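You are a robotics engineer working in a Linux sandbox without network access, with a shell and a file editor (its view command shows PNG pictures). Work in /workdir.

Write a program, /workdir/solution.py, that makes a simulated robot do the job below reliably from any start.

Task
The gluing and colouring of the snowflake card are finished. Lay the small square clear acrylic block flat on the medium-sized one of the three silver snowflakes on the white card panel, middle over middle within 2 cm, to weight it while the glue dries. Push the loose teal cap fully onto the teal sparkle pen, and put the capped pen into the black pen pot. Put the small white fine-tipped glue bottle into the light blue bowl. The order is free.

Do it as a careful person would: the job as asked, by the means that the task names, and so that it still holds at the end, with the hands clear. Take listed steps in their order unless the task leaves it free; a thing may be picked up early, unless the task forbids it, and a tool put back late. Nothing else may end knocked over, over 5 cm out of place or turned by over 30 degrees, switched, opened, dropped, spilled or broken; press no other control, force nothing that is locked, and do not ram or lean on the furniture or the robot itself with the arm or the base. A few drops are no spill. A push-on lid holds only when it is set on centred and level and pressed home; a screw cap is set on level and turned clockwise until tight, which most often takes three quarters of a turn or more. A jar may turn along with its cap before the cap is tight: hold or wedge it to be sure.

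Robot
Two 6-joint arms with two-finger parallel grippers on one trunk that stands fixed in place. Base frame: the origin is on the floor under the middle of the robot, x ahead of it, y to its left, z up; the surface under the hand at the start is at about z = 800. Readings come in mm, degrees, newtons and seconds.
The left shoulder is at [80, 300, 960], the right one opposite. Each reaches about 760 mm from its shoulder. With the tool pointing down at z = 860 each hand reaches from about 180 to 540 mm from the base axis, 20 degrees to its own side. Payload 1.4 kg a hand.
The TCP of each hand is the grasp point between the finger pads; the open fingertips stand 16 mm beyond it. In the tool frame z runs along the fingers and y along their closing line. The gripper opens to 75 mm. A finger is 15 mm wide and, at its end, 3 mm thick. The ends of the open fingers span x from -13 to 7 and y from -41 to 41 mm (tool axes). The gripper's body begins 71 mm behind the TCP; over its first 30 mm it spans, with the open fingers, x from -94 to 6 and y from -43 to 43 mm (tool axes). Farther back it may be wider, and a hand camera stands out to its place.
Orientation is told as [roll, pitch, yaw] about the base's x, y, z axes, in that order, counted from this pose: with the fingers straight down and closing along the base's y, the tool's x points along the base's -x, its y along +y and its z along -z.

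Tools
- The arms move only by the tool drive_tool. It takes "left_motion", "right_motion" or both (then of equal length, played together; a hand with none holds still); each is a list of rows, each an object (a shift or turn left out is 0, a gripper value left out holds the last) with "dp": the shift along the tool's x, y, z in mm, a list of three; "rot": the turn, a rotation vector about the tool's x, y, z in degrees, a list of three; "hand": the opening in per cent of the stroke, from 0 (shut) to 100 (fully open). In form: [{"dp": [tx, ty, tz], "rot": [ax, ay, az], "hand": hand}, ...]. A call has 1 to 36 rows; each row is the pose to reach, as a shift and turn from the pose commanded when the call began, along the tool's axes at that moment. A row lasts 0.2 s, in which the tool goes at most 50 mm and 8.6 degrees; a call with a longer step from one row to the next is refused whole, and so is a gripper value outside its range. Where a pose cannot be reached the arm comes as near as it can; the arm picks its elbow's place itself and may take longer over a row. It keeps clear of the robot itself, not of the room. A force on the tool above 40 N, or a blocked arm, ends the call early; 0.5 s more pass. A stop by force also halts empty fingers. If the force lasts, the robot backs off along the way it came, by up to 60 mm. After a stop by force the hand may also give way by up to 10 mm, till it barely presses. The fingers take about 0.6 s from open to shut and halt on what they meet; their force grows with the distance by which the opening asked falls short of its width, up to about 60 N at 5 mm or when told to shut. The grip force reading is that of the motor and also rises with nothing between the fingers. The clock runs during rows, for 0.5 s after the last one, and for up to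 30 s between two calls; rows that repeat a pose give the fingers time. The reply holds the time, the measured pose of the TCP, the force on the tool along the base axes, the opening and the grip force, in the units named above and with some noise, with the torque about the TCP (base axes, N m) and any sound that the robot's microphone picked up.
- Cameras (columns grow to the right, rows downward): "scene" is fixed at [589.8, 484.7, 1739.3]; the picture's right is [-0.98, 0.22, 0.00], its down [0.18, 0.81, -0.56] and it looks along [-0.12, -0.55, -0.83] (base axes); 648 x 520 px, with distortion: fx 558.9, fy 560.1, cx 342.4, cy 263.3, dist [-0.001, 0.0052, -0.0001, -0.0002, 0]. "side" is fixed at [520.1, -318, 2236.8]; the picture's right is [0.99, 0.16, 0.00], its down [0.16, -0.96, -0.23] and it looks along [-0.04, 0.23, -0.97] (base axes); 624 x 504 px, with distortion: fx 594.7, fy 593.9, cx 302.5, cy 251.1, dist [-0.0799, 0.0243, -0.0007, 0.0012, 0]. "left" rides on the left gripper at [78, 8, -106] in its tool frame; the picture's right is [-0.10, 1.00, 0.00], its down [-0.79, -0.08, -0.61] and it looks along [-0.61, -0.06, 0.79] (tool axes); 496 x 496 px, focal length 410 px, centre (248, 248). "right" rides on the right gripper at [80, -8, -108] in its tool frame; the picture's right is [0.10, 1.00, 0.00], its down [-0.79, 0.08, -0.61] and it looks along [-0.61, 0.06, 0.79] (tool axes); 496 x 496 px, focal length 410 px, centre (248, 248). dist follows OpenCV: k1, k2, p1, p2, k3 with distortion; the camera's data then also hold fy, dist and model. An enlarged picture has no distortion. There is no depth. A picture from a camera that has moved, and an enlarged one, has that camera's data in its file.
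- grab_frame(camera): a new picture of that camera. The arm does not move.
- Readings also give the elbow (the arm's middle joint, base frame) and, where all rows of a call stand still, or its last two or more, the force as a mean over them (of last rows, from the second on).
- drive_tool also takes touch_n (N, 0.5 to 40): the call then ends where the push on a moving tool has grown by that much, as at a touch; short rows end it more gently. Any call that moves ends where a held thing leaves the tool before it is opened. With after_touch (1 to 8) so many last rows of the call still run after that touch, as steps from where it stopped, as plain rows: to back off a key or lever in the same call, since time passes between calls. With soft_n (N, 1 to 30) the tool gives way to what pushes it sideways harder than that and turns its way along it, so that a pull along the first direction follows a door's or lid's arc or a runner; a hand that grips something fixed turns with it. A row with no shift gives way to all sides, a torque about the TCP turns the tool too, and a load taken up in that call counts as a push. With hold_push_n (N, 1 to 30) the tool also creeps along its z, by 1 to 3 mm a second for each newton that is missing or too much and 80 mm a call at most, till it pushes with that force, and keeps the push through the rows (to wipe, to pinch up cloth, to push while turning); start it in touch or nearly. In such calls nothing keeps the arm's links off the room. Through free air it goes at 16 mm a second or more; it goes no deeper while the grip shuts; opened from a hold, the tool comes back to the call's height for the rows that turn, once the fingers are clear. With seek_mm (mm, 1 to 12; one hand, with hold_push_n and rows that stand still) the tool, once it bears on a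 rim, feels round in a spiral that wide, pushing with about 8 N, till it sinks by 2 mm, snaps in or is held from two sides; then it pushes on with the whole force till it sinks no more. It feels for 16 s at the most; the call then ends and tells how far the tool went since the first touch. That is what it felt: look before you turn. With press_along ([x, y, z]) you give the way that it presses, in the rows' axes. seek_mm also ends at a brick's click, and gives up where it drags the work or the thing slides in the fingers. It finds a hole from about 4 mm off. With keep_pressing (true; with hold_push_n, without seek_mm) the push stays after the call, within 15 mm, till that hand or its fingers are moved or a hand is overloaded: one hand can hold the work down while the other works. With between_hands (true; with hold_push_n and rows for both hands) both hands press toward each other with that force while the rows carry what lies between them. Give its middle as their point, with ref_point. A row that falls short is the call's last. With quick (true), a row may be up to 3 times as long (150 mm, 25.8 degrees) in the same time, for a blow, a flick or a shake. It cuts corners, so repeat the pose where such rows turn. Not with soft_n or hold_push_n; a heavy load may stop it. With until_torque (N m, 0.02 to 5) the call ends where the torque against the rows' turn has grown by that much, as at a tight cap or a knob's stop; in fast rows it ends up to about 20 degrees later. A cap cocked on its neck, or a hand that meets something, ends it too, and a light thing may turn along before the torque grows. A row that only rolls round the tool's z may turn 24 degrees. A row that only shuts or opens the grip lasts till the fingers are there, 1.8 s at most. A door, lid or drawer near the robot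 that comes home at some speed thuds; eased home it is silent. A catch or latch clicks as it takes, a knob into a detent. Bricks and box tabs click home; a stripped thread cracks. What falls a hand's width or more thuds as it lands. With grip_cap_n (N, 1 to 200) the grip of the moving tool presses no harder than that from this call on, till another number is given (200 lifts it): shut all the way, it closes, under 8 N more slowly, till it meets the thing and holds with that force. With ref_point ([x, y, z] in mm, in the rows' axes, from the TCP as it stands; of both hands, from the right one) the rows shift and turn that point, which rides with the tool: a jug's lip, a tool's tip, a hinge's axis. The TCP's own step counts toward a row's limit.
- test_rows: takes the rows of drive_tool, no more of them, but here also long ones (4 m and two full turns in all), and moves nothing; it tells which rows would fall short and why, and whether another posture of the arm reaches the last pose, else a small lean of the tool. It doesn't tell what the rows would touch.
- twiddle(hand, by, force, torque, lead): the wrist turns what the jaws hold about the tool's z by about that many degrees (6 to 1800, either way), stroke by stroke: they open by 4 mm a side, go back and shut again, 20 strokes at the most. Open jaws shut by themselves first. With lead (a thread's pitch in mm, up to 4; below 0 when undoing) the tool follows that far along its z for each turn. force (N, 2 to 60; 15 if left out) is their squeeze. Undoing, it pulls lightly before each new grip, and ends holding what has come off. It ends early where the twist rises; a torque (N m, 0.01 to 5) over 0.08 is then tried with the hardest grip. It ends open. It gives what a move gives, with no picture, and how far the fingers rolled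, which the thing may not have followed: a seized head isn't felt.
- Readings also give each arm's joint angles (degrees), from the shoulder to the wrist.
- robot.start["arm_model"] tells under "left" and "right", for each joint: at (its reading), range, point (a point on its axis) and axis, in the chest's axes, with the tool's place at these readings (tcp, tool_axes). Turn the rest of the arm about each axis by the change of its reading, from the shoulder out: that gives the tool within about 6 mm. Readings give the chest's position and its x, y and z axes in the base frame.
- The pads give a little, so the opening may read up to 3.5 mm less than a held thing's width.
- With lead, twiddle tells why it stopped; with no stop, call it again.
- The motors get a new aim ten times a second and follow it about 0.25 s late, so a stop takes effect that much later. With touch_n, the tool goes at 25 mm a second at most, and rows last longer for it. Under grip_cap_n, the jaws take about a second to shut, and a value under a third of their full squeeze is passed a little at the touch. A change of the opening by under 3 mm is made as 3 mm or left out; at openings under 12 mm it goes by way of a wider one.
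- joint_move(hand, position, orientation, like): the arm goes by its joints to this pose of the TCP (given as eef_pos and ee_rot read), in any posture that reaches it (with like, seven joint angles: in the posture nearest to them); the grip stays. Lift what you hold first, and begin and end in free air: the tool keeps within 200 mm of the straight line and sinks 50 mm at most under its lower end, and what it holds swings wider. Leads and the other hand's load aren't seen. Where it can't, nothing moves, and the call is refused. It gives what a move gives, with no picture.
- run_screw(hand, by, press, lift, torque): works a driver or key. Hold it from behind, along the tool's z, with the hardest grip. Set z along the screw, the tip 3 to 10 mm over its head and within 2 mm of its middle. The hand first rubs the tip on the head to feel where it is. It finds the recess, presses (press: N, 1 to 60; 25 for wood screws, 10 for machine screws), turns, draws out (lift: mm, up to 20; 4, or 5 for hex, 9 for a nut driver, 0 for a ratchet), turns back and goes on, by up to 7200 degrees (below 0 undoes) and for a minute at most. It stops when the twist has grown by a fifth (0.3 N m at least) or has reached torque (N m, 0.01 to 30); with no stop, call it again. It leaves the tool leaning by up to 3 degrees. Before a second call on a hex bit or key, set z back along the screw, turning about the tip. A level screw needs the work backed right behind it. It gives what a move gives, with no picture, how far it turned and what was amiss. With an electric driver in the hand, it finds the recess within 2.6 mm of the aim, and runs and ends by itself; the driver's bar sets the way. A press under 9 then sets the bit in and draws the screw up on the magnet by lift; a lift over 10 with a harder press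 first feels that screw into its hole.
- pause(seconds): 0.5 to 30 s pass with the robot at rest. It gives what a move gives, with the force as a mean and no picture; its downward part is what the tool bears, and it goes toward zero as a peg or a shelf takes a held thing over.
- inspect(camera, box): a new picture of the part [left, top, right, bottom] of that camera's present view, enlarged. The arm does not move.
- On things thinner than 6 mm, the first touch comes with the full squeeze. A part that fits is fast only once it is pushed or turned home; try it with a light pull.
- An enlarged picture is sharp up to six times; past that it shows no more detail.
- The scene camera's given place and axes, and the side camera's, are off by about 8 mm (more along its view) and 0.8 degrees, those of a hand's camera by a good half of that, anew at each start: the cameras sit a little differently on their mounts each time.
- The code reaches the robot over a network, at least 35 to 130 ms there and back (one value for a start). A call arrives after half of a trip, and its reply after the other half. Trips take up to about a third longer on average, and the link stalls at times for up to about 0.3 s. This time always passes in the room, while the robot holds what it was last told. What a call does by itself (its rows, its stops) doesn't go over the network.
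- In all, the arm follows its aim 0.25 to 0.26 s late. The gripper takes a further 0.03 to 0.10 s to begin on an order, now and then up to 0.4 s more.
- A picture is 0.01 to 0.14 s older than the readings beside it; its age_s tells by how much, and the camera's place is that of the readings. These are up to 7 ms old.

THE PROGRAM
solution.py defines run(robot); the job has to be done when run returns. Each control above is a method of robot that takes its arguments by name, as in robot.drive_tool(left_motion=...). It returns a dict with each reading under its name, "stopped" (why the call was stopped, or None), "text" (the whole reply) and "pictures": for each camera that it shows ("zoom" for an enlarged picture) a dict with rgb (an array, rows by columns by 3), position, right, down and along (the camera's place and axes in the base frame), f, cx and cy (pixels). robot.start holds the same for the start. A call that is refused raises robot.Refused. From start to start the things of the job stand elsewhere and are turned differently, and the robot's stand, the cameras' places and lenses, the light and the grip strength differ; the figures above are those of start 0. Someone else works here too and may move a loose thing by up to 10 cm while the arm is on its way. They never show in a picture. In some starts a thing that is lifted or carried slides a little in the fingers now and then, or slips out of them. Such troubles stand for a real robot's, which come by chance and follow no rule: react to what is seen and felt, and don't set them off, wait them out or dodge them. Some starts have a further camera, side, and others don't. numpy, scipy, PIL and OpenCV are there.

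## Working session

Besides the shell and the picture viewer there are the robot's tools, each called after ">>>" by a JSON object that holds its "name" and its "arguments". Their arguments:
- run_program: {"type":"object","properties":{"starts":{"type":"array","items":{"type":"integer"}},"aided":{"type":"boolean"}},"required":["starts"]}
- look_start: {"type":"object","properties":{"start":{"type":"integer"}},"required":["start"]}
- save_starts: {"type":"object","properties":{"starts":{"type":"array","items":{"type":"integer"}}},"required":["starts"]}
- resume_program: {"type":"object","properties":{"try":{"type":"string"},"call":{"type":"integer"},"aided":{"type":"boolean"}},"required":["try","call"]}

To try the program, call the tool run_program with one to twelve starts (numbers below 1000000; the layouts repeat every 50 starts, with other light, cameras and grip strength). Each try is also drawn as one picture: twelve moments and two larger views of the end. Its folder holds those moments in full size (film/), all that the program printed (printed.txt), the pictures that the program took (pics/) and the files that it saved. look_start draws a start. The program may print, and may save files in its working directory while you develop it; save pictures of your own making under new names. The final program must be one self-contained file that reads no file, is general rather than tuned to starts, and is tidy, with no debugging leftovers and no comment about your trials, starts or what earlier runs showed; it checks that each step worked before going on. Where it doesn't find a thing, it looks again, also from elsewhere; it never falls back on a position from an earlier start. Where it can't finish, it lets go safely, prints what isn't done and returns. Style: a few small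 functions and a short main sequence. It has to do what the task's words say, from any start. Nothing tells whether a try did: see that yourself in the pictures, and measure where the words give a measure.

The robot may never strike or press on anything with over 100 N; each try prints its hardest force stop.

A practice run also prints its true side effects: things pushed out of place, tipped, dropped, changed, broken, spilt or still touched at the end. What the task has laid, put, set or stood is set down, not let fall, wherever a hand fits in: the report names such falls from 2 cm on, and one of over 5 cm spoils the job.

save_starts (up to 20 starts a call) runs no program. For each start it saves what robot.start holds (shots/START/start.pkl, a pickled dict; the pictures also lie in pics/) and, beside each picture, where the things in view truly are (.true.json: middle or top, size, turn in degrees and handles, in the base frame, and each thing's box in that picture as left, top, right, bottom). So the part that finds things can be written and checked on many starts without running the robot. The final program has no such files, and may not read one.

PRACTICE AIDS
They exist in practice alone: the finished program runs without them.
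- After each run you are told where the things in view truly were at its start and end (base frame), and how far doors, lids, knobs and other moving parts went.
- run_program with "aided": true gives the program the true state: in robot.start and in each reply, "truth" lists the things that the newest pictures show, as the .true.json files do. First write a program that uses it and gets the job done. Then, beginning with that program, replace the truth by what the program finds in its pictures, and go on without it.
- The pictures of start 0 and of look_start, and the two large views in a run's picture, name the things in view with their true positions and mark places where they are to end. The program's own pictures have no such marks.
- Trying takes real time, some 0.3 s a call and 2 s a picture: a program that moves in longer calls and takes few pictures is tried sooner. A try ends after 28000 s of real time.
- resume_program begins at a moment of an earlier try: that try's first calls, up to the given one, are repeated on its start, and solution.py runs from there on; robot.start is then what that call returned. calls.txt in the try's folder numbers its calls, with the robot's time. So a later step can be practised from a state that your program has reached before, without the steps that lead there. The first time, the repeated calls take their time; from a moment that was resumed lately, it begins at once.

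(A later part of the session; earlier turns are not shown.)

```bash
cd /workdir && cat src/00_head.py src/10_geometry.py src/20_pictures.py src/25_things.py
```

```text
"""Weight the snowflake with the block, cap the teal pen and pot it, put the glue in the bowl.

Lengths are in mm and angles in degrees, in the base frame. A pose is (position, tool axes).
"""
from contextlib import suppress
from dataclasses import dataclass, replace
from functools import lru_cache
from itertools import islice, product

import cv2
import numpy as np
from scipy import ndimage, signal
from scipy.optimize import least_squares
from scipy.spatial.distance import cdist
from scipy.spatial.transform import Rotation

X, Y, Z = np.eye(3)
TABLE, MAT, CARD = 800.0, 803.0, 804.0
GRID_PITCH = 25.4


class Trouble(Exception):
    """A step did not work out."""


# ---------------------------------------------------------------- geometry

SIDES = {"left": 1, "right": -1}
TOOL_DOWN = np.diag([-1.0, 1.0, -1.0])
LINKS = np.array([264.0, 252.24, 74.0])
FOREARM_BEND = 13.76
WRIST_TO_TCP = np.array([44.0, 0.0, 166.3])
JOINT_MIN = np.array([-148, -88, 2, -88, 2, -118])
JOINT_MAX = np.array([173, 118, 175, 88, 178, 118])
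JOINT_STIFFNESS = np.array([80, 80, 80, 10, 10, 10])  # N m per radian


def unit(v):
    return v / np.linalg.norm(v)


def turn(vector):
    return Rotation.from_rotvec(vector, degrees=True).as_matrix()


def turn_vector(matrix):
    return Rotation.from_matrix(matrix).as_rotvec(degrees=True)


def level(heading):
    return np.array([np.cos(np.radians(heading)), np.sin(np.radians(heading)), 0.0])


def bearing(v):
    return np.degrees(np.arctan2(v[1], v[0]))


def attitude(heading, pitch, roll=0.0):
    """Tool axes with the fingers pointing along heading, pitch degrees below level."""
    return turn(Z * heading) @ turn(Y * (pitch - 90)) @ turn(Z * roll) @ TOOL_DOWN


def compose(a, b):
    return a[0] + a[1] @ b[0], a[1] @ b[1]


def inverse(pose):
    return -pose[1].T @ pose[0], pose[1].T


def nudge(pose, step):
    """The pose after a shift and turn (six numbers) along its own axes."""
    return compose(pose, (step[:3], turn(step[3:])))


def difference(a, b):
    """The step that nudges pose a onto pose b."""
    shift, axes = compose(inverse(a), b)
    return np.r_[shift, turn_vector(axes)]


def shifted(pose, shift):
    return pose[0] + shift, pose[1]


def placed(pose, points):
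    return points @ pose[1].T + pose[0]


def turn_onto(a, b):
    """The shortest turn that takes direction a to direction b."""
    return Rotation.align_vectors([b], [a])[0].as_matrix()


def link_angles(q):
    return np.radians([q[1], q[1] + q[2] - FOREARM_BEND, q[1] + q[2] + q[3]])


def arm_points(side, q):
    """Elbow, wrist pitch joint and wrist yaw joint."""
    angles = link_angles(q)
    out, up = 20 + np.cumsum(LINKS * np.sin(angles)), np.cumsum(LINKS * np.cos(angles))
    return [60, 300 * side, 960] + np.outer(out, level(-side * q[0])) + np.outer(up, Z)


def forward(side, q):
    wrist = [q[1] + q[2] + q[3] - 180, side * (q[4] - 90), side * q[5]]
    axes = turn(Z * -side * q[0]) @ Rotation.from_euler("YXZ", wrist, degrees=True).as_matrix()
    axes = axes @ TOOL_DOWN
    return arm_points(side, q)[2] + axes @ WRIST_TO_TCP, axes


def solve_joints(side, pose):
    """Joint angles for a pose, and the room (mm or degrees) left to the nearest limit."""
    wrist = pose[0] - pose[1] @ WRIST_TO_TCP - [60, 300 * side, 960]
    swing = bearing(wrist)
    local = turn(Z * -swing) @ pose[1] @ TOOL_DOWN
    pitch, yaw, roll = Rotation.from_matrix(local).as_euler("YXZ", degrees=True)
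    out = np.hypot(*wrist[:2]) - 20 + LINKS[2] * np.sin(np.radians(pitch))
    up = wrist[2] + LINKS[2] * np.cos(np.radians(pitch))
    a, b, span = LINKS[0], LINKS[1], np.hypot(out, up)
    bend = np.arccos(np.clip((span**2 - a**2 - b**2) / (2 * a * b), -1, 1))
    shoulder = np.degrees(np.arctan2(out, up) - np.arctan2(b * np.sin(bend), a + b * np.cos(bend)))
    elbow = np.degrees(bend) + FOREARM_BEND
    q = np.array([-side * swing, shoulder, elbow, pitch + 180 - shoulder - elbow,
                  90 + side * yaw, side * roll])
    return q, min(a + b - span, *(q - JOINT_MIN), *(JOINT_MAX - q))


def yielding(side, pose, force):
    """How far, in degrees, each soft joint gives under a force at the TCP."""
    q = solve_joints(side, pose)[0]
    levers = np.array([forward(side, q + step)[0] - forward(side, q - step)[0] for step in 0.5 * np.eye(6)])
    return np.degrees(np.degrees(levers) / 1000 @ force / JOINT_STIFFNESS)


# ---------------------------------------------------------------- pictures

def camera_pose(picture):
    axes = np.array([picture["right"], picture["down"], picture["along"]], float)
    return np.array(picture["position"], float), Rotation.from_matrix(axes.T).as_matrix()


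@dataclass
class View:
    """A picture with its camera's corrected pose and its colour for the grey of the mat."""
    picture: dict
    pose: tuple
    grey: np.ndarray

    def nudged(self, step):
        return View(self.picture, nudge(self.pose, step), self.grey)

    def project(self, points):
        local = (points - self.pose[0]) @ self.pose[1]
        depth = np.maximum(local[..., 2], 1.0)
        x, y, p = local[..., 0] / depth, local[..., 1] / depth, self.picture
        k1, k2, p1, p2, k3 = p.get("dist", np.zeros(5))
        r2 = x * x + y * y
        gain = 1 + r2 * (k1 + r2 * (k2 + r2 * k3))
        u = x * gain + 2 * p1 * x * y + p2 * (r2 + 2 * x * x)
        v = y * gain + 2 * p2 * x * y + p1 * (r2 + 2 * y * y)
        return np.stack([p["cx"] + p["f"] * u, p["cy"] + p.get("fy", p["f"]) * v], axis=-1)

    def sample(self, points):
        """Log colours, relative to the mat, at a grid of points, and which of them are in view."""
        rgb = self.picture["rgb"]
        pixels = (self.project(points) - 0.5).astype(np.float32)
        seen = ((pixels > 0) & (pixels < np.array(rgb.shape[1::-1]) - 1)).all(axis=-1)
        colour = cv2.remap(np.ascontiguousarray(rgb), pixels[..., 0], pixels[..., 1],
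                           cv2.INTER_LINEAR, borderMode=cv2.BORDER_REPLICATE)
        return np.log((colour + 8.0) / (self.grey + 8.0)).astype(np.float32), seen


def patch(middle, half, step, along=X, across=Y):
    """A grid of points in a plane: columns run along the first direction, rows along the second."""
    u, v = (np.arange(-round(h / step), round(h / step) + 1) * step for h in np.broadcast_to(half, 2))
    return middle + u[None, :, None] * along + v[:, None, None] * across


def at_height(point, z):
    return np.array([point[0], point[1], z], float)


def teal(colour):
    return colour[..., 1] - colour[..., 0]


def peak(score):
    return np.unravel_index(np.argmax(score), score.shape)


def averaged(image, kernel):
    return signal.fftconvolve(image, kernel / abs(kernel).sum(), "same")


def find_flake(view, near, half):
    """The medium silver snowflake: untinted spokes all round, out to 25 mm, then bare card."""
    points = patch(at_height(near, CARD), half, 1.0)
    colour, seen = view.sample(points)
    light = np.clip(160 + 50 * colour.mean(axis=2), 0, 255)
    ink = np.clip((light - cv2.medianBlur(light.astype(np.uint8), 41)) / 50, -0.2, 0.2) * seen
    y, x = np.mgrid[-31:32, -31:32]
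    radius = np.hypot(x, y)
    disc, ring = (radius > 9) & (radius < 25), (radius > 27) & (radius < 31)
    star = disc * np.exp(12j * np.arctan2(y, x))
    spokes = np.maximum(abs(averaged(ink, star)), abs(averaged(abs(ink), star)))
    inside, beyond = averaged(abs(ink), disc) + 0.01, averaged(abs(ink), ring)
    tint = averaged(teal(colour), disc) - averaged(teal(colour), ring)
    score = spokes / np.sqrt(inside) * np.clip(1.3 - beyond / inside, 0, 1) * np.clip(1.5 - 30 * tint, 0, 1)
    return points[peak(score)], score.max()


def grid_crossings(view, near):
    """Where the heavy lines of the mat's inch grid seem to cross."""
    points = patch(at_height(near, MAT), 200, 0.5)
    colour, seen = view.sample(points)
    light = colour.mean(axis=2)
    ridges = [ndimage.gaussian_filter(light, sigma, order=order)
              for sigma, order in (((2.0, 9), (2, 0)), ((9, 2.0), (0, 2)))]
    score = np.minimum(*ridges) * ndimage.minimum_filter(seen, 25)
    return points[(score == ndimage.maximum_filter(score, 61)) & (score > 0.001)]


def fit_lattice(points):
    """The mapping from the points to grid cells that most of them agree with, and those points."""
    best = None, np.zeros(len(points), bool)
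    seeds = points[np.argsort(np.linalg.norm(points - np.median(points, axis=0), axis=1))[:20]]
    for seed, pitch in product(seeds, GRID_PITCH * np.array([0.8, 0.9, 1, 1.12, 1.25, 1.4])):
        mapping = np.vstack([np.c_[np.eye(2), -seed] / pitch, Z])
        for reach, slack in ((1.8, 0.2), (2.8, 0.15), (4, 0.1), (6, 0.08), (16, 0.06), (16, 0.04)):
            cells = cv2.perspectiveTransform(points[None], mapping)[0]
            good = (abs(cells - cells.round()).max(axis=1) < slack) & (np.linalg.norm(cells, axis=1) < reach)
            if good.sum() < 6 or min(np.ptp(cells[good].round(), axis=0)) < 1:
                break
            if reach < 4:
                mapping[:2] = np.linalg.lstsq(np.c_[points[good], np.ones(good.sum())], cells[good].round(), rcond=None)[0].T
            else:
                mapping = cv2.findHomography(points[good], cells[good].round())[0]
            if mapping is None:
                break
        else:
            best = max(best, (mapping, good), key=lambda fit: fit[1].sum())
    return best


def pose_over_mat(view, near):
    """The camera's pose in the axes of the mat's grid, counted from the snowflake, or None."""
    crossings = grid_crossings(view, near)
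    mapping, good = fit_lattice(crossings[:, :2]) if len(crossings) else (None, [])
    if sum(good) < 20:
        return None
    cells = cv2.perspectiveTransform(np.vstack([near, crossings[good]])[None, :, :2], mapping)[0]
    marks = at_height(near, MAT) + np.c_[(cells[1:].round() - cells[0]) * GRID_PITCH, np.zeros(sum(good))]
    pixels = view.project(crossings[good])
    fit = least_squares(lambda step: (view.nudged(step).project(marks) - pixels).ravel(),
                        np.zeros(6), loss="soft_l1", f_scale=0.5)
    flake, score = find_flake(view.nudged(fit.x), near, 110)
    return shifted(nudge(view.pose, fit.x), -flake) if score > 0.06 else None


def mat_colour(view, flake):
    colour, seen = view.sample(patch(at_height(flake, MAT), 90, 3.0))
    return np.exp(np.median(colour[seen], axis=0)) * (view.grey + 8) - 8


def fingertip_pixels(pictures):
    """The tips of the open fingers, which alone stay dark in all of a hand camera's pictures."""
    light = np.max([p["rgb"] for p in pictures], axis=(0, 3)).astype(np.float32)
    tips = []
    for left in (90, 290):
        window = cv2.GaussianBlur(light, (0, 0), 0.8)[160:320, left:left + 120]
        limit = (np.percentile(window[-30:], 15) + np.median(window[:25])) / 2
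        labels = ndimage.label(window < limit)[0]
        rows, columns = np.nonzero(labels == np.argmax(np.bincount(labels[-1])[1:]) + 1)
        tips.append([left + columns[rows <= rows.min() + 3].mean() + 0.5, 160 + rows.min()])
    return np.array(tips)


# ---------------------------------------------------------------- the things and how they look

def ramp(value, low, high):
    return np.clip((value - low) / (high - low), 0, 1)


def vivid(colour):
    return ramp(teal(colour), 0.12, 0.32) * ramp(abs(colour[..., 2] - colour[..., 1] + 0.06), 0.28, 0.14)


def shade(colour):
    """How much darker than most of its surroundings a colour is."""
    light = colour.mean(axis=2)
    return np.percentile(light, 70) - light


def dull(colour):
    return 1 - vivid(colour)


def black(colour):
    return ramp(shade(colour), 0.15, 0.7) * dull(colour)


def red(colour):
    return ramp(-teal(colour), 0.4, 0.8)


def white(colour):
    neutral = ramp(abs(colour[..., 0] - colour[..., 2] - 0.02), 0.26, 0.1) * ramp(teal(colour), 0.15, 0.05)
    return neutral * ramp(colour.mean(axis=2), -0.9, -0.6)


def pale_blue(colour):
    return ramp(abs(teal(colour) - 0.19), 0.18, 0.06)


def clear(colour):
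    return ramp(teal(colour), 0.2, 0.1) * ramp(colour.mean(axis=2), -1.2, -0.9)


def any_colour(colour):
    return np.ones(colour.shape[:2])


def rod(*rings):
    """Points of a round body along x, from (x, radius) pairs."""
    return np.array([x * X + np.roll(radius * level(a), 1) for x, radius in rings for a in range(0, 360, 15)])


def post(*rings):
    """The same, along z."""
    return np.roll(rod(*rings), -1, axis=1)


def slab(half, *heights):
    return np.array(list(product((-half, half), (-half, half), heights)), float)


@dataclass(eq=False)
class Shape:
    """Convex parts, each with a test of its colour, round an origin so high over the table."""
    name: str
    height: float
    parts: list
    turns: range  # the headings in which it looks different
    enough: float  # the score from which it counts as seen

    def points(self):
        return np.vstack([points for points, _ in self.parts])

    def width(self):
        return np.ptp(self.points()[:, 1])


PEN_BUTT, PEN_SHOULDER, PEN_TIP, CAP_HALF, PEN_WIDTH = -70.0, 36.5, 70.0, 20.0, 11.0
BARREL = [(rod((PEN_BUTT, 5.3), (-54, 5.5)), black), (rod((-54, 5.5), (20.5, 5.5)), vivid),
          (rod((20.5, 5.5), (35.5, 5.5)), black)]
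NIB = [(rod((35.5, 5.5), (PEN_SHOULDER, 5.5)), vivid), (rod((PEN_SHOULDER, 3.3), (53, 3.1), (PEN_TIP, 0.2)), vivid)]
SLEEVE = rod((-CAP_HALF, 4.5), (1.5 - CAP_HALF, 5.3), (CAP_HALF, 5.3))  # its mouth is toward +x
PEN = Shape("pen", 5.5, BARREL + NIB, range(0, 360, 5), 0.3)
PEN_POINT = Shape("pen", 5.5, [(rod((-5, 5.5), (20.5, 5.5)), vivid), BARREL[2], *NIB], range(1), 0.15)
CAPPED_PEN = Shape("pen", 5.5, BARREL + [((PEN_SHOULDER + CAP_HALF) * X - SLEEVE, vivid)], range(0, 360, 5), 0.3)
CAP = Shape("cap", 5.3, [(SLEEVE, vivid), (rod((CAP_HALF, 3.7)), any_colour)], range(0, 360, 12), 0.3)
STANDING_CAP = Shape("cap", CAP_HALF, [(SLEEVE @ turn(Y * 90).T, vivid)], range(1), 0.3)
BOTTLE = Shape("glue bottle", 12, [(rod((-27, 12), (20, 12), (27, 7)), white), (rod((27, 9), (41, 9)), white),
                                   (rod((41, 3.5), (60, 0.8)), any_colour)], range(0, 360, 10), 0.2)
BLOCK = Shape("block", 5, [(slab(23.6, -5, 5), clear), (slab(23.6, 5), clear)], range(0, 90, 6), 0.2)
BOWL = Shape("bowl", 41, [(post((-41, 24), (-30, 39), (-16, 49), (0, 53)), any_colour), (post((0, 53)), pale_blue)], range(1), 0.2)
POT = Shape("pen pot", 98, [(post((-98, 40), (0, 40)), black), (post((-98, 40), (-93, 40)), black),
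                            (post((0, 40)), any_colour)], range(1), 0.1)
MARKER = Shape("marker", 138, [(post((-6, 9), (0, 9)), red), (post((0, 9)), red)], range(1), 0.1)


@dataclass(eq=False)
class Sighting:
    shape: Shape
    pose: tuple
    score: float = 0.0

    def posts(self):
        """Upright cylinders (x, y, radius, top) that cover it."""
        if self.shape is POT:
            return np.array([[*self.pose[0][:2], 48, TABLE + 178]])
        points = self.shape.points()
        radius, top = points[:, 1].max(), self.pose[0][2] + points[:, 2].max()
        if self.shape is BLOCK:
            middles, radius = slab(16, 0) * [1, 1, 0], 10
            middles = np.vstack([middles, middles * X, middles * Y])
        else:
            middles = np.linspace(points[:, 0].min() + radius, points[:, 0].max() - radius, 12)[:, None] * X
        return np.array([[x, y, radius, top] for x, y, _ in placed(self.pose, middles)])


def edge_field(image):
    """Each pixel's edge direction, as the cosine and sine of twice its angle, faded where it is weak."""
    dx, dy = (ndimage.gaussian_filter(image, (1.1, 1.1, 0), order=order) for order in ((0, 1, 0), (1, 0, 0)))
    field = np.dstack([(dx * dx - dy * dy).sum(axis=2), (2 * dx * dy).sum(axis=2)])
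    return field / ((dx * dx + dy * dy).sum(axis=2, keepdims=True) + 0.035**2)


def silhouettes(shape, pose, eye, plane):
    """The parts' outlines, as cast from the eye on the plane through the pose, the farthest first."""
    outlines = []
    for points, test in shape.parts:
        rays = placed(pose, points) - eye
        cast = eye + rays * ((pose[0] - eye) @ plane[2] / (rays @ plane[2]))[:, None] - pose[0]
        outlines.append((np.linalg.norm(rays.mean(axis=0)), cast @ plane[:2].T, test))
    return [outline[1:] for outline in sorted(outlines, key=lambda outline: -outline[0])]


def drawn(outlines, reach, step):
    """A picture of the outlines with one channel for each."""
    labels = np.zeros(2 * (2 * reach[::-1] + 1), np.uint8)
    for label, (points, _) in enumerate(outlines, 1):
        corners = np.rint(16 * (2 * (points / step + reach) + 0.5)).astype(np.int32)
        cv2.fillConvexPoly(labels, cv2.convexHull(corners), label, shift=4)
    return np.dstack([cv2.resize(np.float32(labels == label), None, fx=0.5, fy=0.5, interpolation=cv2.INTER_AREA)
                      for label in range(1, len(outlines) + 1)])


def match(view, shape, guess, half, step, turns, normal=Z, count=1):
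    """The best fits of a shape's edges and colours, shifted from the guess within a plane and turned in it."""
    across = unit(np.cross(normal, guess[1][:, 0]))
    plane = np.array([np.cross(across, normal), across, normal])
    options = [turn(normal * angle) @ guess[1] for angle in turns]
    outlines = [silhouettes(shape, (guess[0], axes), view.pose[0], plane) for axes in options]
    reach = np.max([abs(points).max(axis=0) for parts in outlines for points, _ in parts], axis=0)
    reach = (np.minimum(reach, 400) / step).astype(int) + 5
    places = patch(guess[0], half, step, *plane[:2])
    colour, seen = view.sample(patch(guess[0], (reach + np.array(places.shape[1::-1]) // 2) * step, step, *plane[:2]))
    edges = edge_field(colour) * seen[..., None]
    likeness = {test: np.float32(np.where(seen, test(colour), 0.9)) for _, test in shape.parts}
    scores, drawn_edges = [], []
    for parts in outlines:
        drawing = drawn(parts, reach, step)
        lines = edge_field(0.3 * drawing)
        score = cv2.matchTemplate(edges, lines / np.linalg.norm(lines, axis=2).sum(), cv2.TM_CCORR)
        for test, image in likeness.items():
            area = drawing[..., [test is own for _, own in parts]].sum(axis=2)
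            if area.sum() > 1:
                score *= cv2.matchTemplate(image, area / area.sum(), cv2.TM_CCORR)
        scores.append(score)
        drawn_edges.append(lines)
    best, which, found = np.max(scores, axis=0), np.argmax(scores, axis=0), []
    for _ in range(count):
        at = peak(best)
        whole = evenness(edges[at[0]:, at[1]:], drawn_edges[which[at]])
        found.append(Sighting(shape, (places[at], options[which[at]]), best[at] * whole))
        best[np.linalg.norm(places - places[at], axis=2) < 30] = 0
    return found


def evenness(edges, lines):
    """Near 1 if all four quarters of the drawn lines are seen alike, near 0 if one is missing."""
    weight = np.linalg.norm(lines, axis=2)
    agreement = (edges[:len(lines), :lines.shape[1]] * lines).sum(axis=2)
    (row, column), (rows, columns) = ndimage.center_of_mass(weight), np.indices(weight.shape)
    quarter = (2 * (rows > row) + (columns > column)).ravel()
    shares = np.bincount(quarter, agreement.ravel()) / (np.bincount(quarter, weight.ravel()) + 1e-3)
    return np.sqrt(np.clip(shares.min() / max(shares.mean(), 1e-3), 0.05, 1))


def on_table(shape, point, heading=0.0):
    return at_height(point, TABLE + shape.height), turn(Z * heading)


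def search(view, shape, near, half, count=1):
    return match(view, shape, on_table(shape, near), half, 2.0, shape.turns, count=count)


def refine(view, sighting):
    turns = np.arange(-7, 8) if len(sighting.shape.turns) > 1 else [0]
    closer = match(view, sighting.shape, sighting.pose, 14, 1.0, turns)[0]
    final = match(view, closer.shape, closer.pose, 3, 0.5, np.multiply(turns, 0.25))[0]
    return Sighting(closer.shape, final.pose, closer.score)


def triangulate(views, shape, pose):
    """The pose of a pen or cap in the air, fitted in turn to views from two sides, and each view's score."""
    shape = replace(shape, parts=[(points, dull if test is black else test) for points, test in shape.parts])
    for half, step, angle in ((14, 0.7, 2.5), (7, 0.45, 1.0), (7, 0.35, 0.3)):
        scores = []
        for view in views:
            found = match(view, shape, pose, half, step, angle * np.arange(-4, 5), unit(view.pose[0] - pose[0]))[0]
            pose = found.pose
            scores.append(found.score)
    return pose, scores
```

```bash
cd /workdir && cat src/30_arm.py src/40_calib.py src/50_bench.py
```

```text
# ---------------------------------------------------------------- the arms

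FULL_OPENING = 75.0
FINGERTIPS = np.array([[6.0, -39.0, 16.0], [6.0, 39.0, 16.0]])
TRUNK = np.array([[0, y, 135, 905] for y in range(-400, 401, 50)], float)
TABLE_TOP = np.array([[500, 0, 2000, TABLE + 5]])


@lru_cache
def hand_points(opening):
    """Points all over the hand and its camera, in tool axes."""
    points = []
    for z in range(16, -57, -12):
        for x in np.linspace(7, max(-94, -5 - 1.05 * (16 - z) - 1.3 * max(0, -27 - z)), 8):
            points += [(x, s * (opening / 2 + t), z) for s in (-1, 1) for t in (0, 3 + 0.3 * (16 - z))]
    points += product(np.linspace(-94, 6, 8), np.linspace(-45, 45, 7), (-71, -86, -101))
    points += [(-44, 0, z) + 33 * level(a) for z in range(-120, -201, -20) for a in range(0, 360, 30)]
    points += [(x, y, -120) for x in range(-10, 80, 10) for y in (-10, 10)]
    points += [(89 + x, y, z - 120) for x, z in ((17, 2), (-17, -2), (2, -17), (-2, 17)) for y in (-22, 0, 22)]
    return np.array(points, float)


def gap_to(balls, posts):
    """The least gap between balls (x, y, z, radius) and upright cylinders (x, y, radius, top)."""
    beside = cdist(balls[:, :2], posts[:, :2]) - posts[:, 2]
    return (np.maximum(beside, balls[:, 2:3] - posts[:, 3]) - balls[:, 3:]).min()


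def gap_between(balls, others):
    return (cdist(balls[:, :3], others[:, :3]) - balls[:, 3:] - others[:, 3]).min()


def as_row(step):
    return {"dp": list(step[:3]), "rot": list(step[3:])}


def eased(count):
    t = np.arange(1, count + 1) / count
    return t * t * (3 - 2 * t)


class Arm:
    """One arm, worked in true poses: its readings are corrected by what calibration found."""

    def __init__(self, robot, name, readings):
        self.robot, self.name, self.side, self.readings = robot, name, SIDES[name], readings
        self.mount = compose(inverse(self.read_pose()), camera_pose(robot.start["pictures"][name]))
        self.home = self.read_pose()
        self.errors = np.zeros(24)  # joint offsets, sag, and the offsets of tool, camera and shoulder
        self.grey = np.full(3, 170.0)
        self.held = None  # what it holds, with its pose in tool axes
        self.partner = None

    def read_pose(self):
        axes = Rotation.from_euler("xyz", self.readings[self.name + "_ee_rot"], degrees=True).as_matrix()
        return np.array(self.readings[self.name + "_eef_pos"], float), axes @ TOOL_DOWN

    def to_true(self, read):
        q = solve_joints(self.side, read)[0]
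        levers = np.array([[1, 0.6, 0.25], [0, 1, 0.4], [0, 0, 1]]) @ np.sin(link_angles(q))
        bent = q + self.errors[:6] + np.r_[0, self.errors[6:9] * levers, 0, 0]
        tool = nudge(read, difference(forward(self.side, q), forward(self.side, bent)))
        return shifted(nudge(tool, self.errors[9:15]), self.errors[21:])

    def to_read(self, true):
        return compose(true, compose(inverse(self.to_true(true)), true))

    def pose(self):
        return self.to_true(self.read_pose())

    def opening(self):
        return self.readings[self.name + "_grip_width"]

    def room(self, pose):
        return solve_joints(self.side, self.to_read(pose))[1]

    def corrected(self, picture):
        tool = self.to_true(compose(camera_pose(picture), inverse(self.mount)))
        return compose(tool, nudge(self.mount, self.errors[15:21]))

    def holding(self):
        """The pose of what it holds."""
        return compose(self.pose(), self.held.pose)

    def carrying(self, pose):
        """The hand's pose that puts what it holds at this pose."""
        return compose(pose, inverse(self.held.pose))

    def check_hold(self):
        if self.held and self.opening() < self.held.shape.width() - 5:
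            name, self.held = self.held.shape.name, None
            raise Trouble(f"the {self.name} hand has lost the {name}")

    def balls(self, pose, opening=None):
        """Balls that cover the forearm, the hand and what it holds."""
        points = hand_points(round(self.opening() if opening is None else opening))
        if self.held:
            points = np.vstack([points, placed(self.held.pose, self.held.shape.points()[::3])])
        elbow, wrist, joint = arm_points(self.side, solve_joints(self.side, pose)[0])
        outward = np.cross(joint - wrist, np.cross(Z, joint - [60, 300 * self.side, 0]))
        links = np.vstack([np.linspace(elbow, wrist, 8), joint, joint - 65 * unit(outward)])
        return np.vstack([np.c_[placed(pose, points), np.zeros(len(points))], np.c_[links, np.full(len(links), 42)]])

    def clearance(self, pose, posts, opening=None):
        return gap_to(self.balls(pose, opening), np.vstack([TRUNK, posts]))

    def drive(self, steps, **options):
        """Run rows, given as steps from the present aim. A stop of the call is Trouble."""
        self.call([as_row(step) for step in steps], **options)
        if self.readings["stopped"]:
            raise Trouble(f"{self.name} hand: {self.readings['stopped']}")
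        self.check_hold()

    def call(self, rows, **options):
        self.readings.update(self.robot.drive_tool(**{self.name + "_motion": rows}, **options))

    def grip(self, opening, force=200):
        self.call([{"hand": min(100.0, 100 * opening / FULL_OPENING)}], grip_cap_n=force)

    def step(self, goal, speed=60):
        """One straight move from where the hand is read to be, which also takes out its lag."""
        step = difference(self.read_pose(), self.to_read(goal))
        rows = max(np.linalg.norm(step[:3]) / (0.2 * speed), np.linalg.norm(step[3:]) / 4)
        self.drive([step * t for t in eased(min(int(rows) + 1, 36))])

    def shift(self, vector, speed=25):
        """Move the aim without turning it, which leaves the wrist's friction undisturbed."""
        rows = int(np.linalg.norm(vector) / (0.2 * speed)) + 2
        self.drive([np.r_[vector @ self.pose()[1] * t, 0, 0, 0] for t in eased(rows)])

    def settle(self, goal, within=1.2, tries=5):
        for _ in range(tries):
            miss = difference(self.pose(), goal)
            if np.linalg.norm(miss[:3]) < within and np.linalg.norm(miss[3:]) < 0.5 * within:
                break
            self.step(goal)

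    def slide(self, goal, stops=(0.3, 0.7, 1.0), speed=60):
        """Go along a straight line, coming back onto it at each stop."""
        start = self.pose()
        for t in stops:
            self.step(nudge(start, difference(start, goal) * t), speed)

    def joint_path(self, poses):
        joints = [solve_joints(self.side, self.to_read(pose))[0] for pose in poses]
        return np.vstack([np.linspace(a, b, int(abs(b - a).max() / 2.5) + 2) for a, b in zip(joints, joints[1:])])

    def route(self, goal, posts):
        """A joint path to the goal that keeps off the posts, the table and the other arm, rising only as needed."""
        if self.room(goal) < 0:
            raise Trouble(f"the {self.name} hand does not reach so far")
        start, routes = self.pose(), []
        other = self.partner.balls(self.partner.pose())
        groups = [TRUNK, TABLE_TOP, *posts[:, None]]

        def gaps(pose):
            balls = self.balls(pose)
            return np.array([gap_between(balls, other), *(gap_to(balls, group) for group in groups)])

        wanted = np.minimum(25, np.minimum(gaps(start), gaps(goal)) - 3)
        for first, last in sorted(product((0, 50, 110, 180, 260), repeat=2), key=sum):
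            path = self.joint_path([start, self.raised(start, first), self.raised(goal, last), goal])
            least = np.min([gaps(self.to_true(forward(self.side, q))) for q in path], axis=0)
            if (least >= wanted).all():
                return path
            routes.append((least[least < wanted].min(), path))
        gap, path = max(routes, key=lambda route: route[0])
        if gap < 5:
            raise Trouble(f"the {self.name} hand finds no free way")
        return path

    def raised(self, pose, height):
        """The pose so much higher, its fingers swung forward as far as the arm needs for that."""
        hinge = level(bearing(pose[0] - [60, 300 * self.side, 0]) - 90)
        options = [(pose[0] + Z * height, turn(hinge * swing) @ pose[1]) for swing in range(0, 50, 10)]
        return next((option for option in options if height and self.room(option) > 3), pose)

    def travel(self, goal, posts, speed=160):
        poses = [forward(self.side, q) for q in self.route(goal, posts)]
        legs = [difference(a, b) for a, b in zip(poses, poses[1:])]
        clock = np.cumsum([0] + [max(np.linalg.norm(leg[:3]) / min(0.2 * speed, 30), np.linalg.norm(leg[3:]) / 5, 1e-3)
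                                 for leg in legs])
        places = np.interp(eased(int(clock[-1]) + 2) * clock[-1], clock, np.arange(len(clock)))
        rows = [nudge(poses[int(t)], legs[min(int(t), len(legs) - 1)] * (t % 1)) for t in places]
        base = self.read_pose()
        for first in range(0, len(rows), 36):
            self.drive([difference(base, row) for row in rows[first:first + 36]])
            base = rows[first:first + 36][-1]
        self.settle(goal, within=4, tries=2)

    def park(self, posts):
        """Wait out of the way; with a load, well over the table."""
        place = np.array([440.0, 220 * self.side, 1130] if self.held else [290.0, 340 * self.side, 1090])
        if np.linalg.norm(self.pose()[0] - place) > 15:
            self.travel((place, attitude(0, 55)), posts)

    def view(self, picture):
        return View(picture, self.corrected(picture), self.grey)


class FixedCamera:
    """A camera in the room, with the correction to its given pose."""

    def __init__(self, robot, name):
        self.robot, self.name = robot, name
        self.error, self.grey = np.zeros(6), np.full(3, 170.0)

    def view(self, picture):
        return View(picture, nudge(camera_pose(picture), self.error), self.grey)


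def look(camera, points=None):
    """A new view from an arm's or a fixed camera, enlarged to show the points if any are given."""
    robot, name = camera.robot, camera.name
    if points is None:
        return camera.view(robot.grab_frame(camera=name)["pictures"][name])
    whole = camera.view(robot.start["pictures"][name])
    if isinstance(camera, Arm):
        whole.pose = compose(camera.pose(), nudge(camera.mount, camera.errors[15:21]))
    size = np.array(whole.picture["rgb"].shape[1::-1])
    pixels = whole.project(np.reshape(points, (-1, 3))).clip(0, size)
    half = size * np.clip((np.ptp(pixels, axis=0) / size).max(), 1 / 6, 1) / 2
    middle = np.clip((pixels.min(axis=0) + pixels.max(axis=0)) / 2, half, size - half)
    box = [int(round(v)) for v in (*(middle - half), *(middle + half))]
    return camera.view(robot.inspect(camera=name, box=box)["pictures"]["zoom"])


# ---------------------------------------------------------------- calibration

ERROR_SPREAD = np.r_[0.3, 0.4, 0.5, 2.5, 2, 2.5, [0.3] * 3, [1.2] * 3, 0.3, 0.3, 0.8, 4, 4, 7, [0.3] * 3, [30] * 3]
VIEW_SPREAD = np.r_[np.full(3, 1.0), np.full(3, 0.15)]


def viewpoints(arm, target, posts):
    """Free poses, each as unlike the earlier ones as can be, whose camera looks down on the target."""
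    ahead, options = bearing(target - [60, 300 * arm.side, 0]), []
    for swing, pitch, roll, aside, distance in product(range(-60, 61, 20), (45, 55, 65, 75, 85), range(-90, 91, 30),
                                                       (-0.3, 0, 0.3), (220, 280, 340, 400)):
        axes = attitude(ahead + swing, pitch, roll)
        sight = axes @ arm.mount[1] @ unit(np.array([aside, -0.36, 1]))
        pose = target - distance * sight - axes @ arm.mount[0], axes
        if sight[2] < -0.45 and pose[0][2] > TABLE + 85:
            q, room = solve_joints(arm.side, pose)
            if room > 6:
                options.append((pose, q))
    joints = np.array([q for _, q in options]) * [2, 1, 1, 1, 1.5, 0.7]
    novelty = 1000 - np.linalg.norm(joints - joints.mean(axis=0), axis=1)
    while novelty.max() > 0:
        best = np.argmax(novelty)
        if arm.clearance(options[best][0], posts) > 40:
            yield options[best][0]
            novelty = np.minimum(novelty, np.linalg.norm(joints - joints[best], axis=1))
        novelty[best] = 0


def survey_mat(arm, flake, posts):
    """Pictures of the mat from varied postures, each with the camera's pose over the mat."""
    pictures, sightings = [], []
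    for pose in islice(viewpoints(arm, flake, posts), 14):
        arm.travel(pose, posts)
        view = look(arm)
        pictures.append(view.picture)
        over_mat = pose_over_mat(view, flake)
        if over_mat is not None:
            sightings.append((view.picture, over_mat))
            arm.grey = mat_colour(view, flake)
        if len(sightings) == 6:
            break
    arm.park(posts)
    if len(sightings) < 3:
        raise Trouble(f"the {arm.name} camera does not make out the mat")
    return sightings, fingertip_pixels(pictures)


def calibrate(arms, surveys, flake):
    """Fit each arm's errors so that its camera poses agree with the mat. Gives the mat's pose."""

    def misfit(x):
        mat, parts = (at_height(x, CARD), turn(Z * x[2])), [x[2:3] / 1.0]
        for arm, (sightings, tips), errors in zip(arms, surveys, x[3:].reshape(len(arms), -1)):
            arm.errors = errors
            own_view = View(sightings[0][0], nudge(arm.mount, errors[15:21]), arm.grey)
            parts += [errors / ERROR_SPREAD, (arm.to_true(arm.home)[0] - arm.home[0]) / 2]
            parts += [(own_view.project(FINGERTIPS) - tips).ravel()]
            parts += [difference(arm.corrected(picture), compose(mat, over_mat)) / VIEW_SPREAD
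                      for picture, over_mat in sightings]
        return np.concatenate(parts)

    x = least_squares(misfit, np.r_[flake[:2], np.zeros(1 + len(arms) * len(ERROR_SPREAD))]).x
    x = least_squares(misfit, x, loss="soft_l1", f_scale=2).x
    misfit(x)
    return at_height(x, CARD), turn(Z * x[2])


def calibrate_fixed(camera, mat):
    view = look(camera, patch(mat[0], 200, 200))
    over_mat = pose_over_mat(view, mat[0])
    if over_mat is not None:
        camera.error = difference(camera_pose(view.picture), compose(mat, over_mat))
    camera.grey = mat_colour(view, mat[0])


# ---------------------------------------------------------------- finding things

class Bench:
    """The robot at its table, and where it has last seen each thing."""

    def __init__(self, robot):
        readings = dict(robot.start)
        self.left, self.right = self.arms = [Arm(robot, name, readings) for name in SIDES]
        self.left.partner, self.right.partner = self.right, self.left
        self.cameras = [FixedCamera(robot, name) for name in ("scene", "side") if name in robot.start["pictures"]]
        self.seen, self.tiles = {}, {}
        self.doubted = []  # sightings on which a grasp has failed
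        self.flake = None

    def posts(self, *without):
        return np.vstack([np.zeros((0, 4)), *(s.posts() for name, s in self.seen.items() if name not in without)])

    def park(self):
        for arm in self.arms:
            arm.park(self.posts())

    def lookouts(self):
        """Cameras with the table in view: first those in the room, then that of each free hand, held high."""
        yield from self.cameras
        for arm in self.arms:
            for (reach, pitch), swing in product(((330, 82), (440, 62)), (20, -15, -45)):
                pose = [60, 300 * arm.side, 1045] + reach * level(swing * arm.side), attitude(swing * arm.side, pitch)
                if not arm.held and arm.room(pose) > 3 and arm.clearance(pose, self.posts()) > 20:
                    arm.partner.park(self.posts())
                    arm.travel(pose, self.posts())
                    yield arm

    def hidden(self, camera, view, guess):
        """Whether another thing is known to be at that place or in front of it, or an arm is in the way."""
        sight = np.vstack([at_height(guess.pose[0], TABLE), np.linspace(guess.pose[0], view.pose[0], 100)])
        sight = np.c_[sight, np.zeros(len(sight))]
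        return (gap_to(sight, np.vstack([TRUNK, self.posts(guess.shape.name)])) < 2
                or any(gap_between(sight, arm.balls(arm.pose())) < 12 for arm in self.arms if arm is not camera))

    def guesses(self, camera, shapes):
        """The likeliest places for a thing on the part of the table that the arms reach, tile by tile."""
        rough, whole = [], isinstance(camera, Arm) and look(camera)
        for tile in product(self.flake[0] + [-240, -30], range(-375, 376, 250)):
            key = camera, tile, self.left.readings["time"]
            view = self.tiles[key] = whole or self.tiles.get(key) or look(camera, patch(at_height(tile, TABLE), 190, 190))
            rough += [(guess, view) for shape in shapes for guess in search(view, shape, tile, (105, 125), 2)]
        rough = [(guess, view) for guess, view in rough if not self.hidden(camera, view, guess)]
        rough.sort(key=lambda pair: -pair[0].score)
        return sorted((refine(view, guess) for guess, view in rough[:5]), key=lambda guess: -guess.score)

    def belief(self, sighting):
        """Its score, less for each grasp that failed there. A standing cap also looks like a lying one."""
        doubts = sum(old.shape is sighting.shape and np.linalg.norm(old.pose[0] - sighting.pose[0]) < 15
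                     for old in self.doubted)
        return sighting.score * 0.65**doubts * (1.25 if sighting.shape is STANDING_CAP else 1)

    def search(self, shapes):
        """The likeliest place that an enlarged picture bears out, from the first camera that shows any."""
        self.park()
        for camera in self.lookouts():
            guesses = self.guesses(camera, shapes)
            checked = [inspect(camera, guess) for guess in guesses[:3]
                       if guess.score > max(0.5 * guess.shape.enough, 0.6 * guesses[0].score)]
            if any(checked):
                return max(filter(None, checked), key=self.belief)
        raise Trouble(f"the {shapes[0].name} is not to be seen")

    def find(self, *shapes):
        """Look for a thing, first where it was, and note its place."""
        last = self.seen.pop(shapes[0].name, None)
        found = last and last not in self.doubted and inspect(self.cameras[0], last) or self.search(shapes)
        self.seen[found.shape.name] = found
        return found


def inspect(camera, guess):
    """The thing as an enlarged picture of the guessed place shows it, or None."""
    view = look(camera, placed(guess.pose, guess.shape.points()) + 25 * slab(1, 0)[:, None])
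    found = refine(view, search(view, guess.shape, guess.pose[0], 16)[0])
    return found if found.score > found.shape.enough else None


def get_ready(bench):
    """Clear the view, find the card, calibrate arms and cameras on the mat and see where the things are."""
    for arm in bench.arms:
        arm.step(shifted(arm.pose(), Z * (TABLE + 190 - arm.pose()[0][2])), speed=120)
    bench.park()
    for camera in bench.lookouts():
        flake, score = find_flake(look(camera), [620, 0], (330, 400))
        if score > 0.055:
            bench.flake = flake
            break
    else:
        raise Trouble("the snowflake card is not to be seen")
    for camera in bench.cameras:
        calibrate_fixed(camera, (flake, np.eye(3)))
    roughly = bench.find(POT).posts() + [0, 0, 20, 0]
    mat = calibrate(bench.arms, [survey_mat(arm, flake, roughly) for arm in bench.arms], flake)
    bench.flake = mat[0]
    for camera in bench.cameras:
        calibrate_fixed(camera, mat)
    for shapes in ([POT], [BOWL], [PEN], [BOTTLE], [BLOCK], [STANDING_CAP, CAP]):
        with suppress(Trouble):
            bench.find(*shapes)
```

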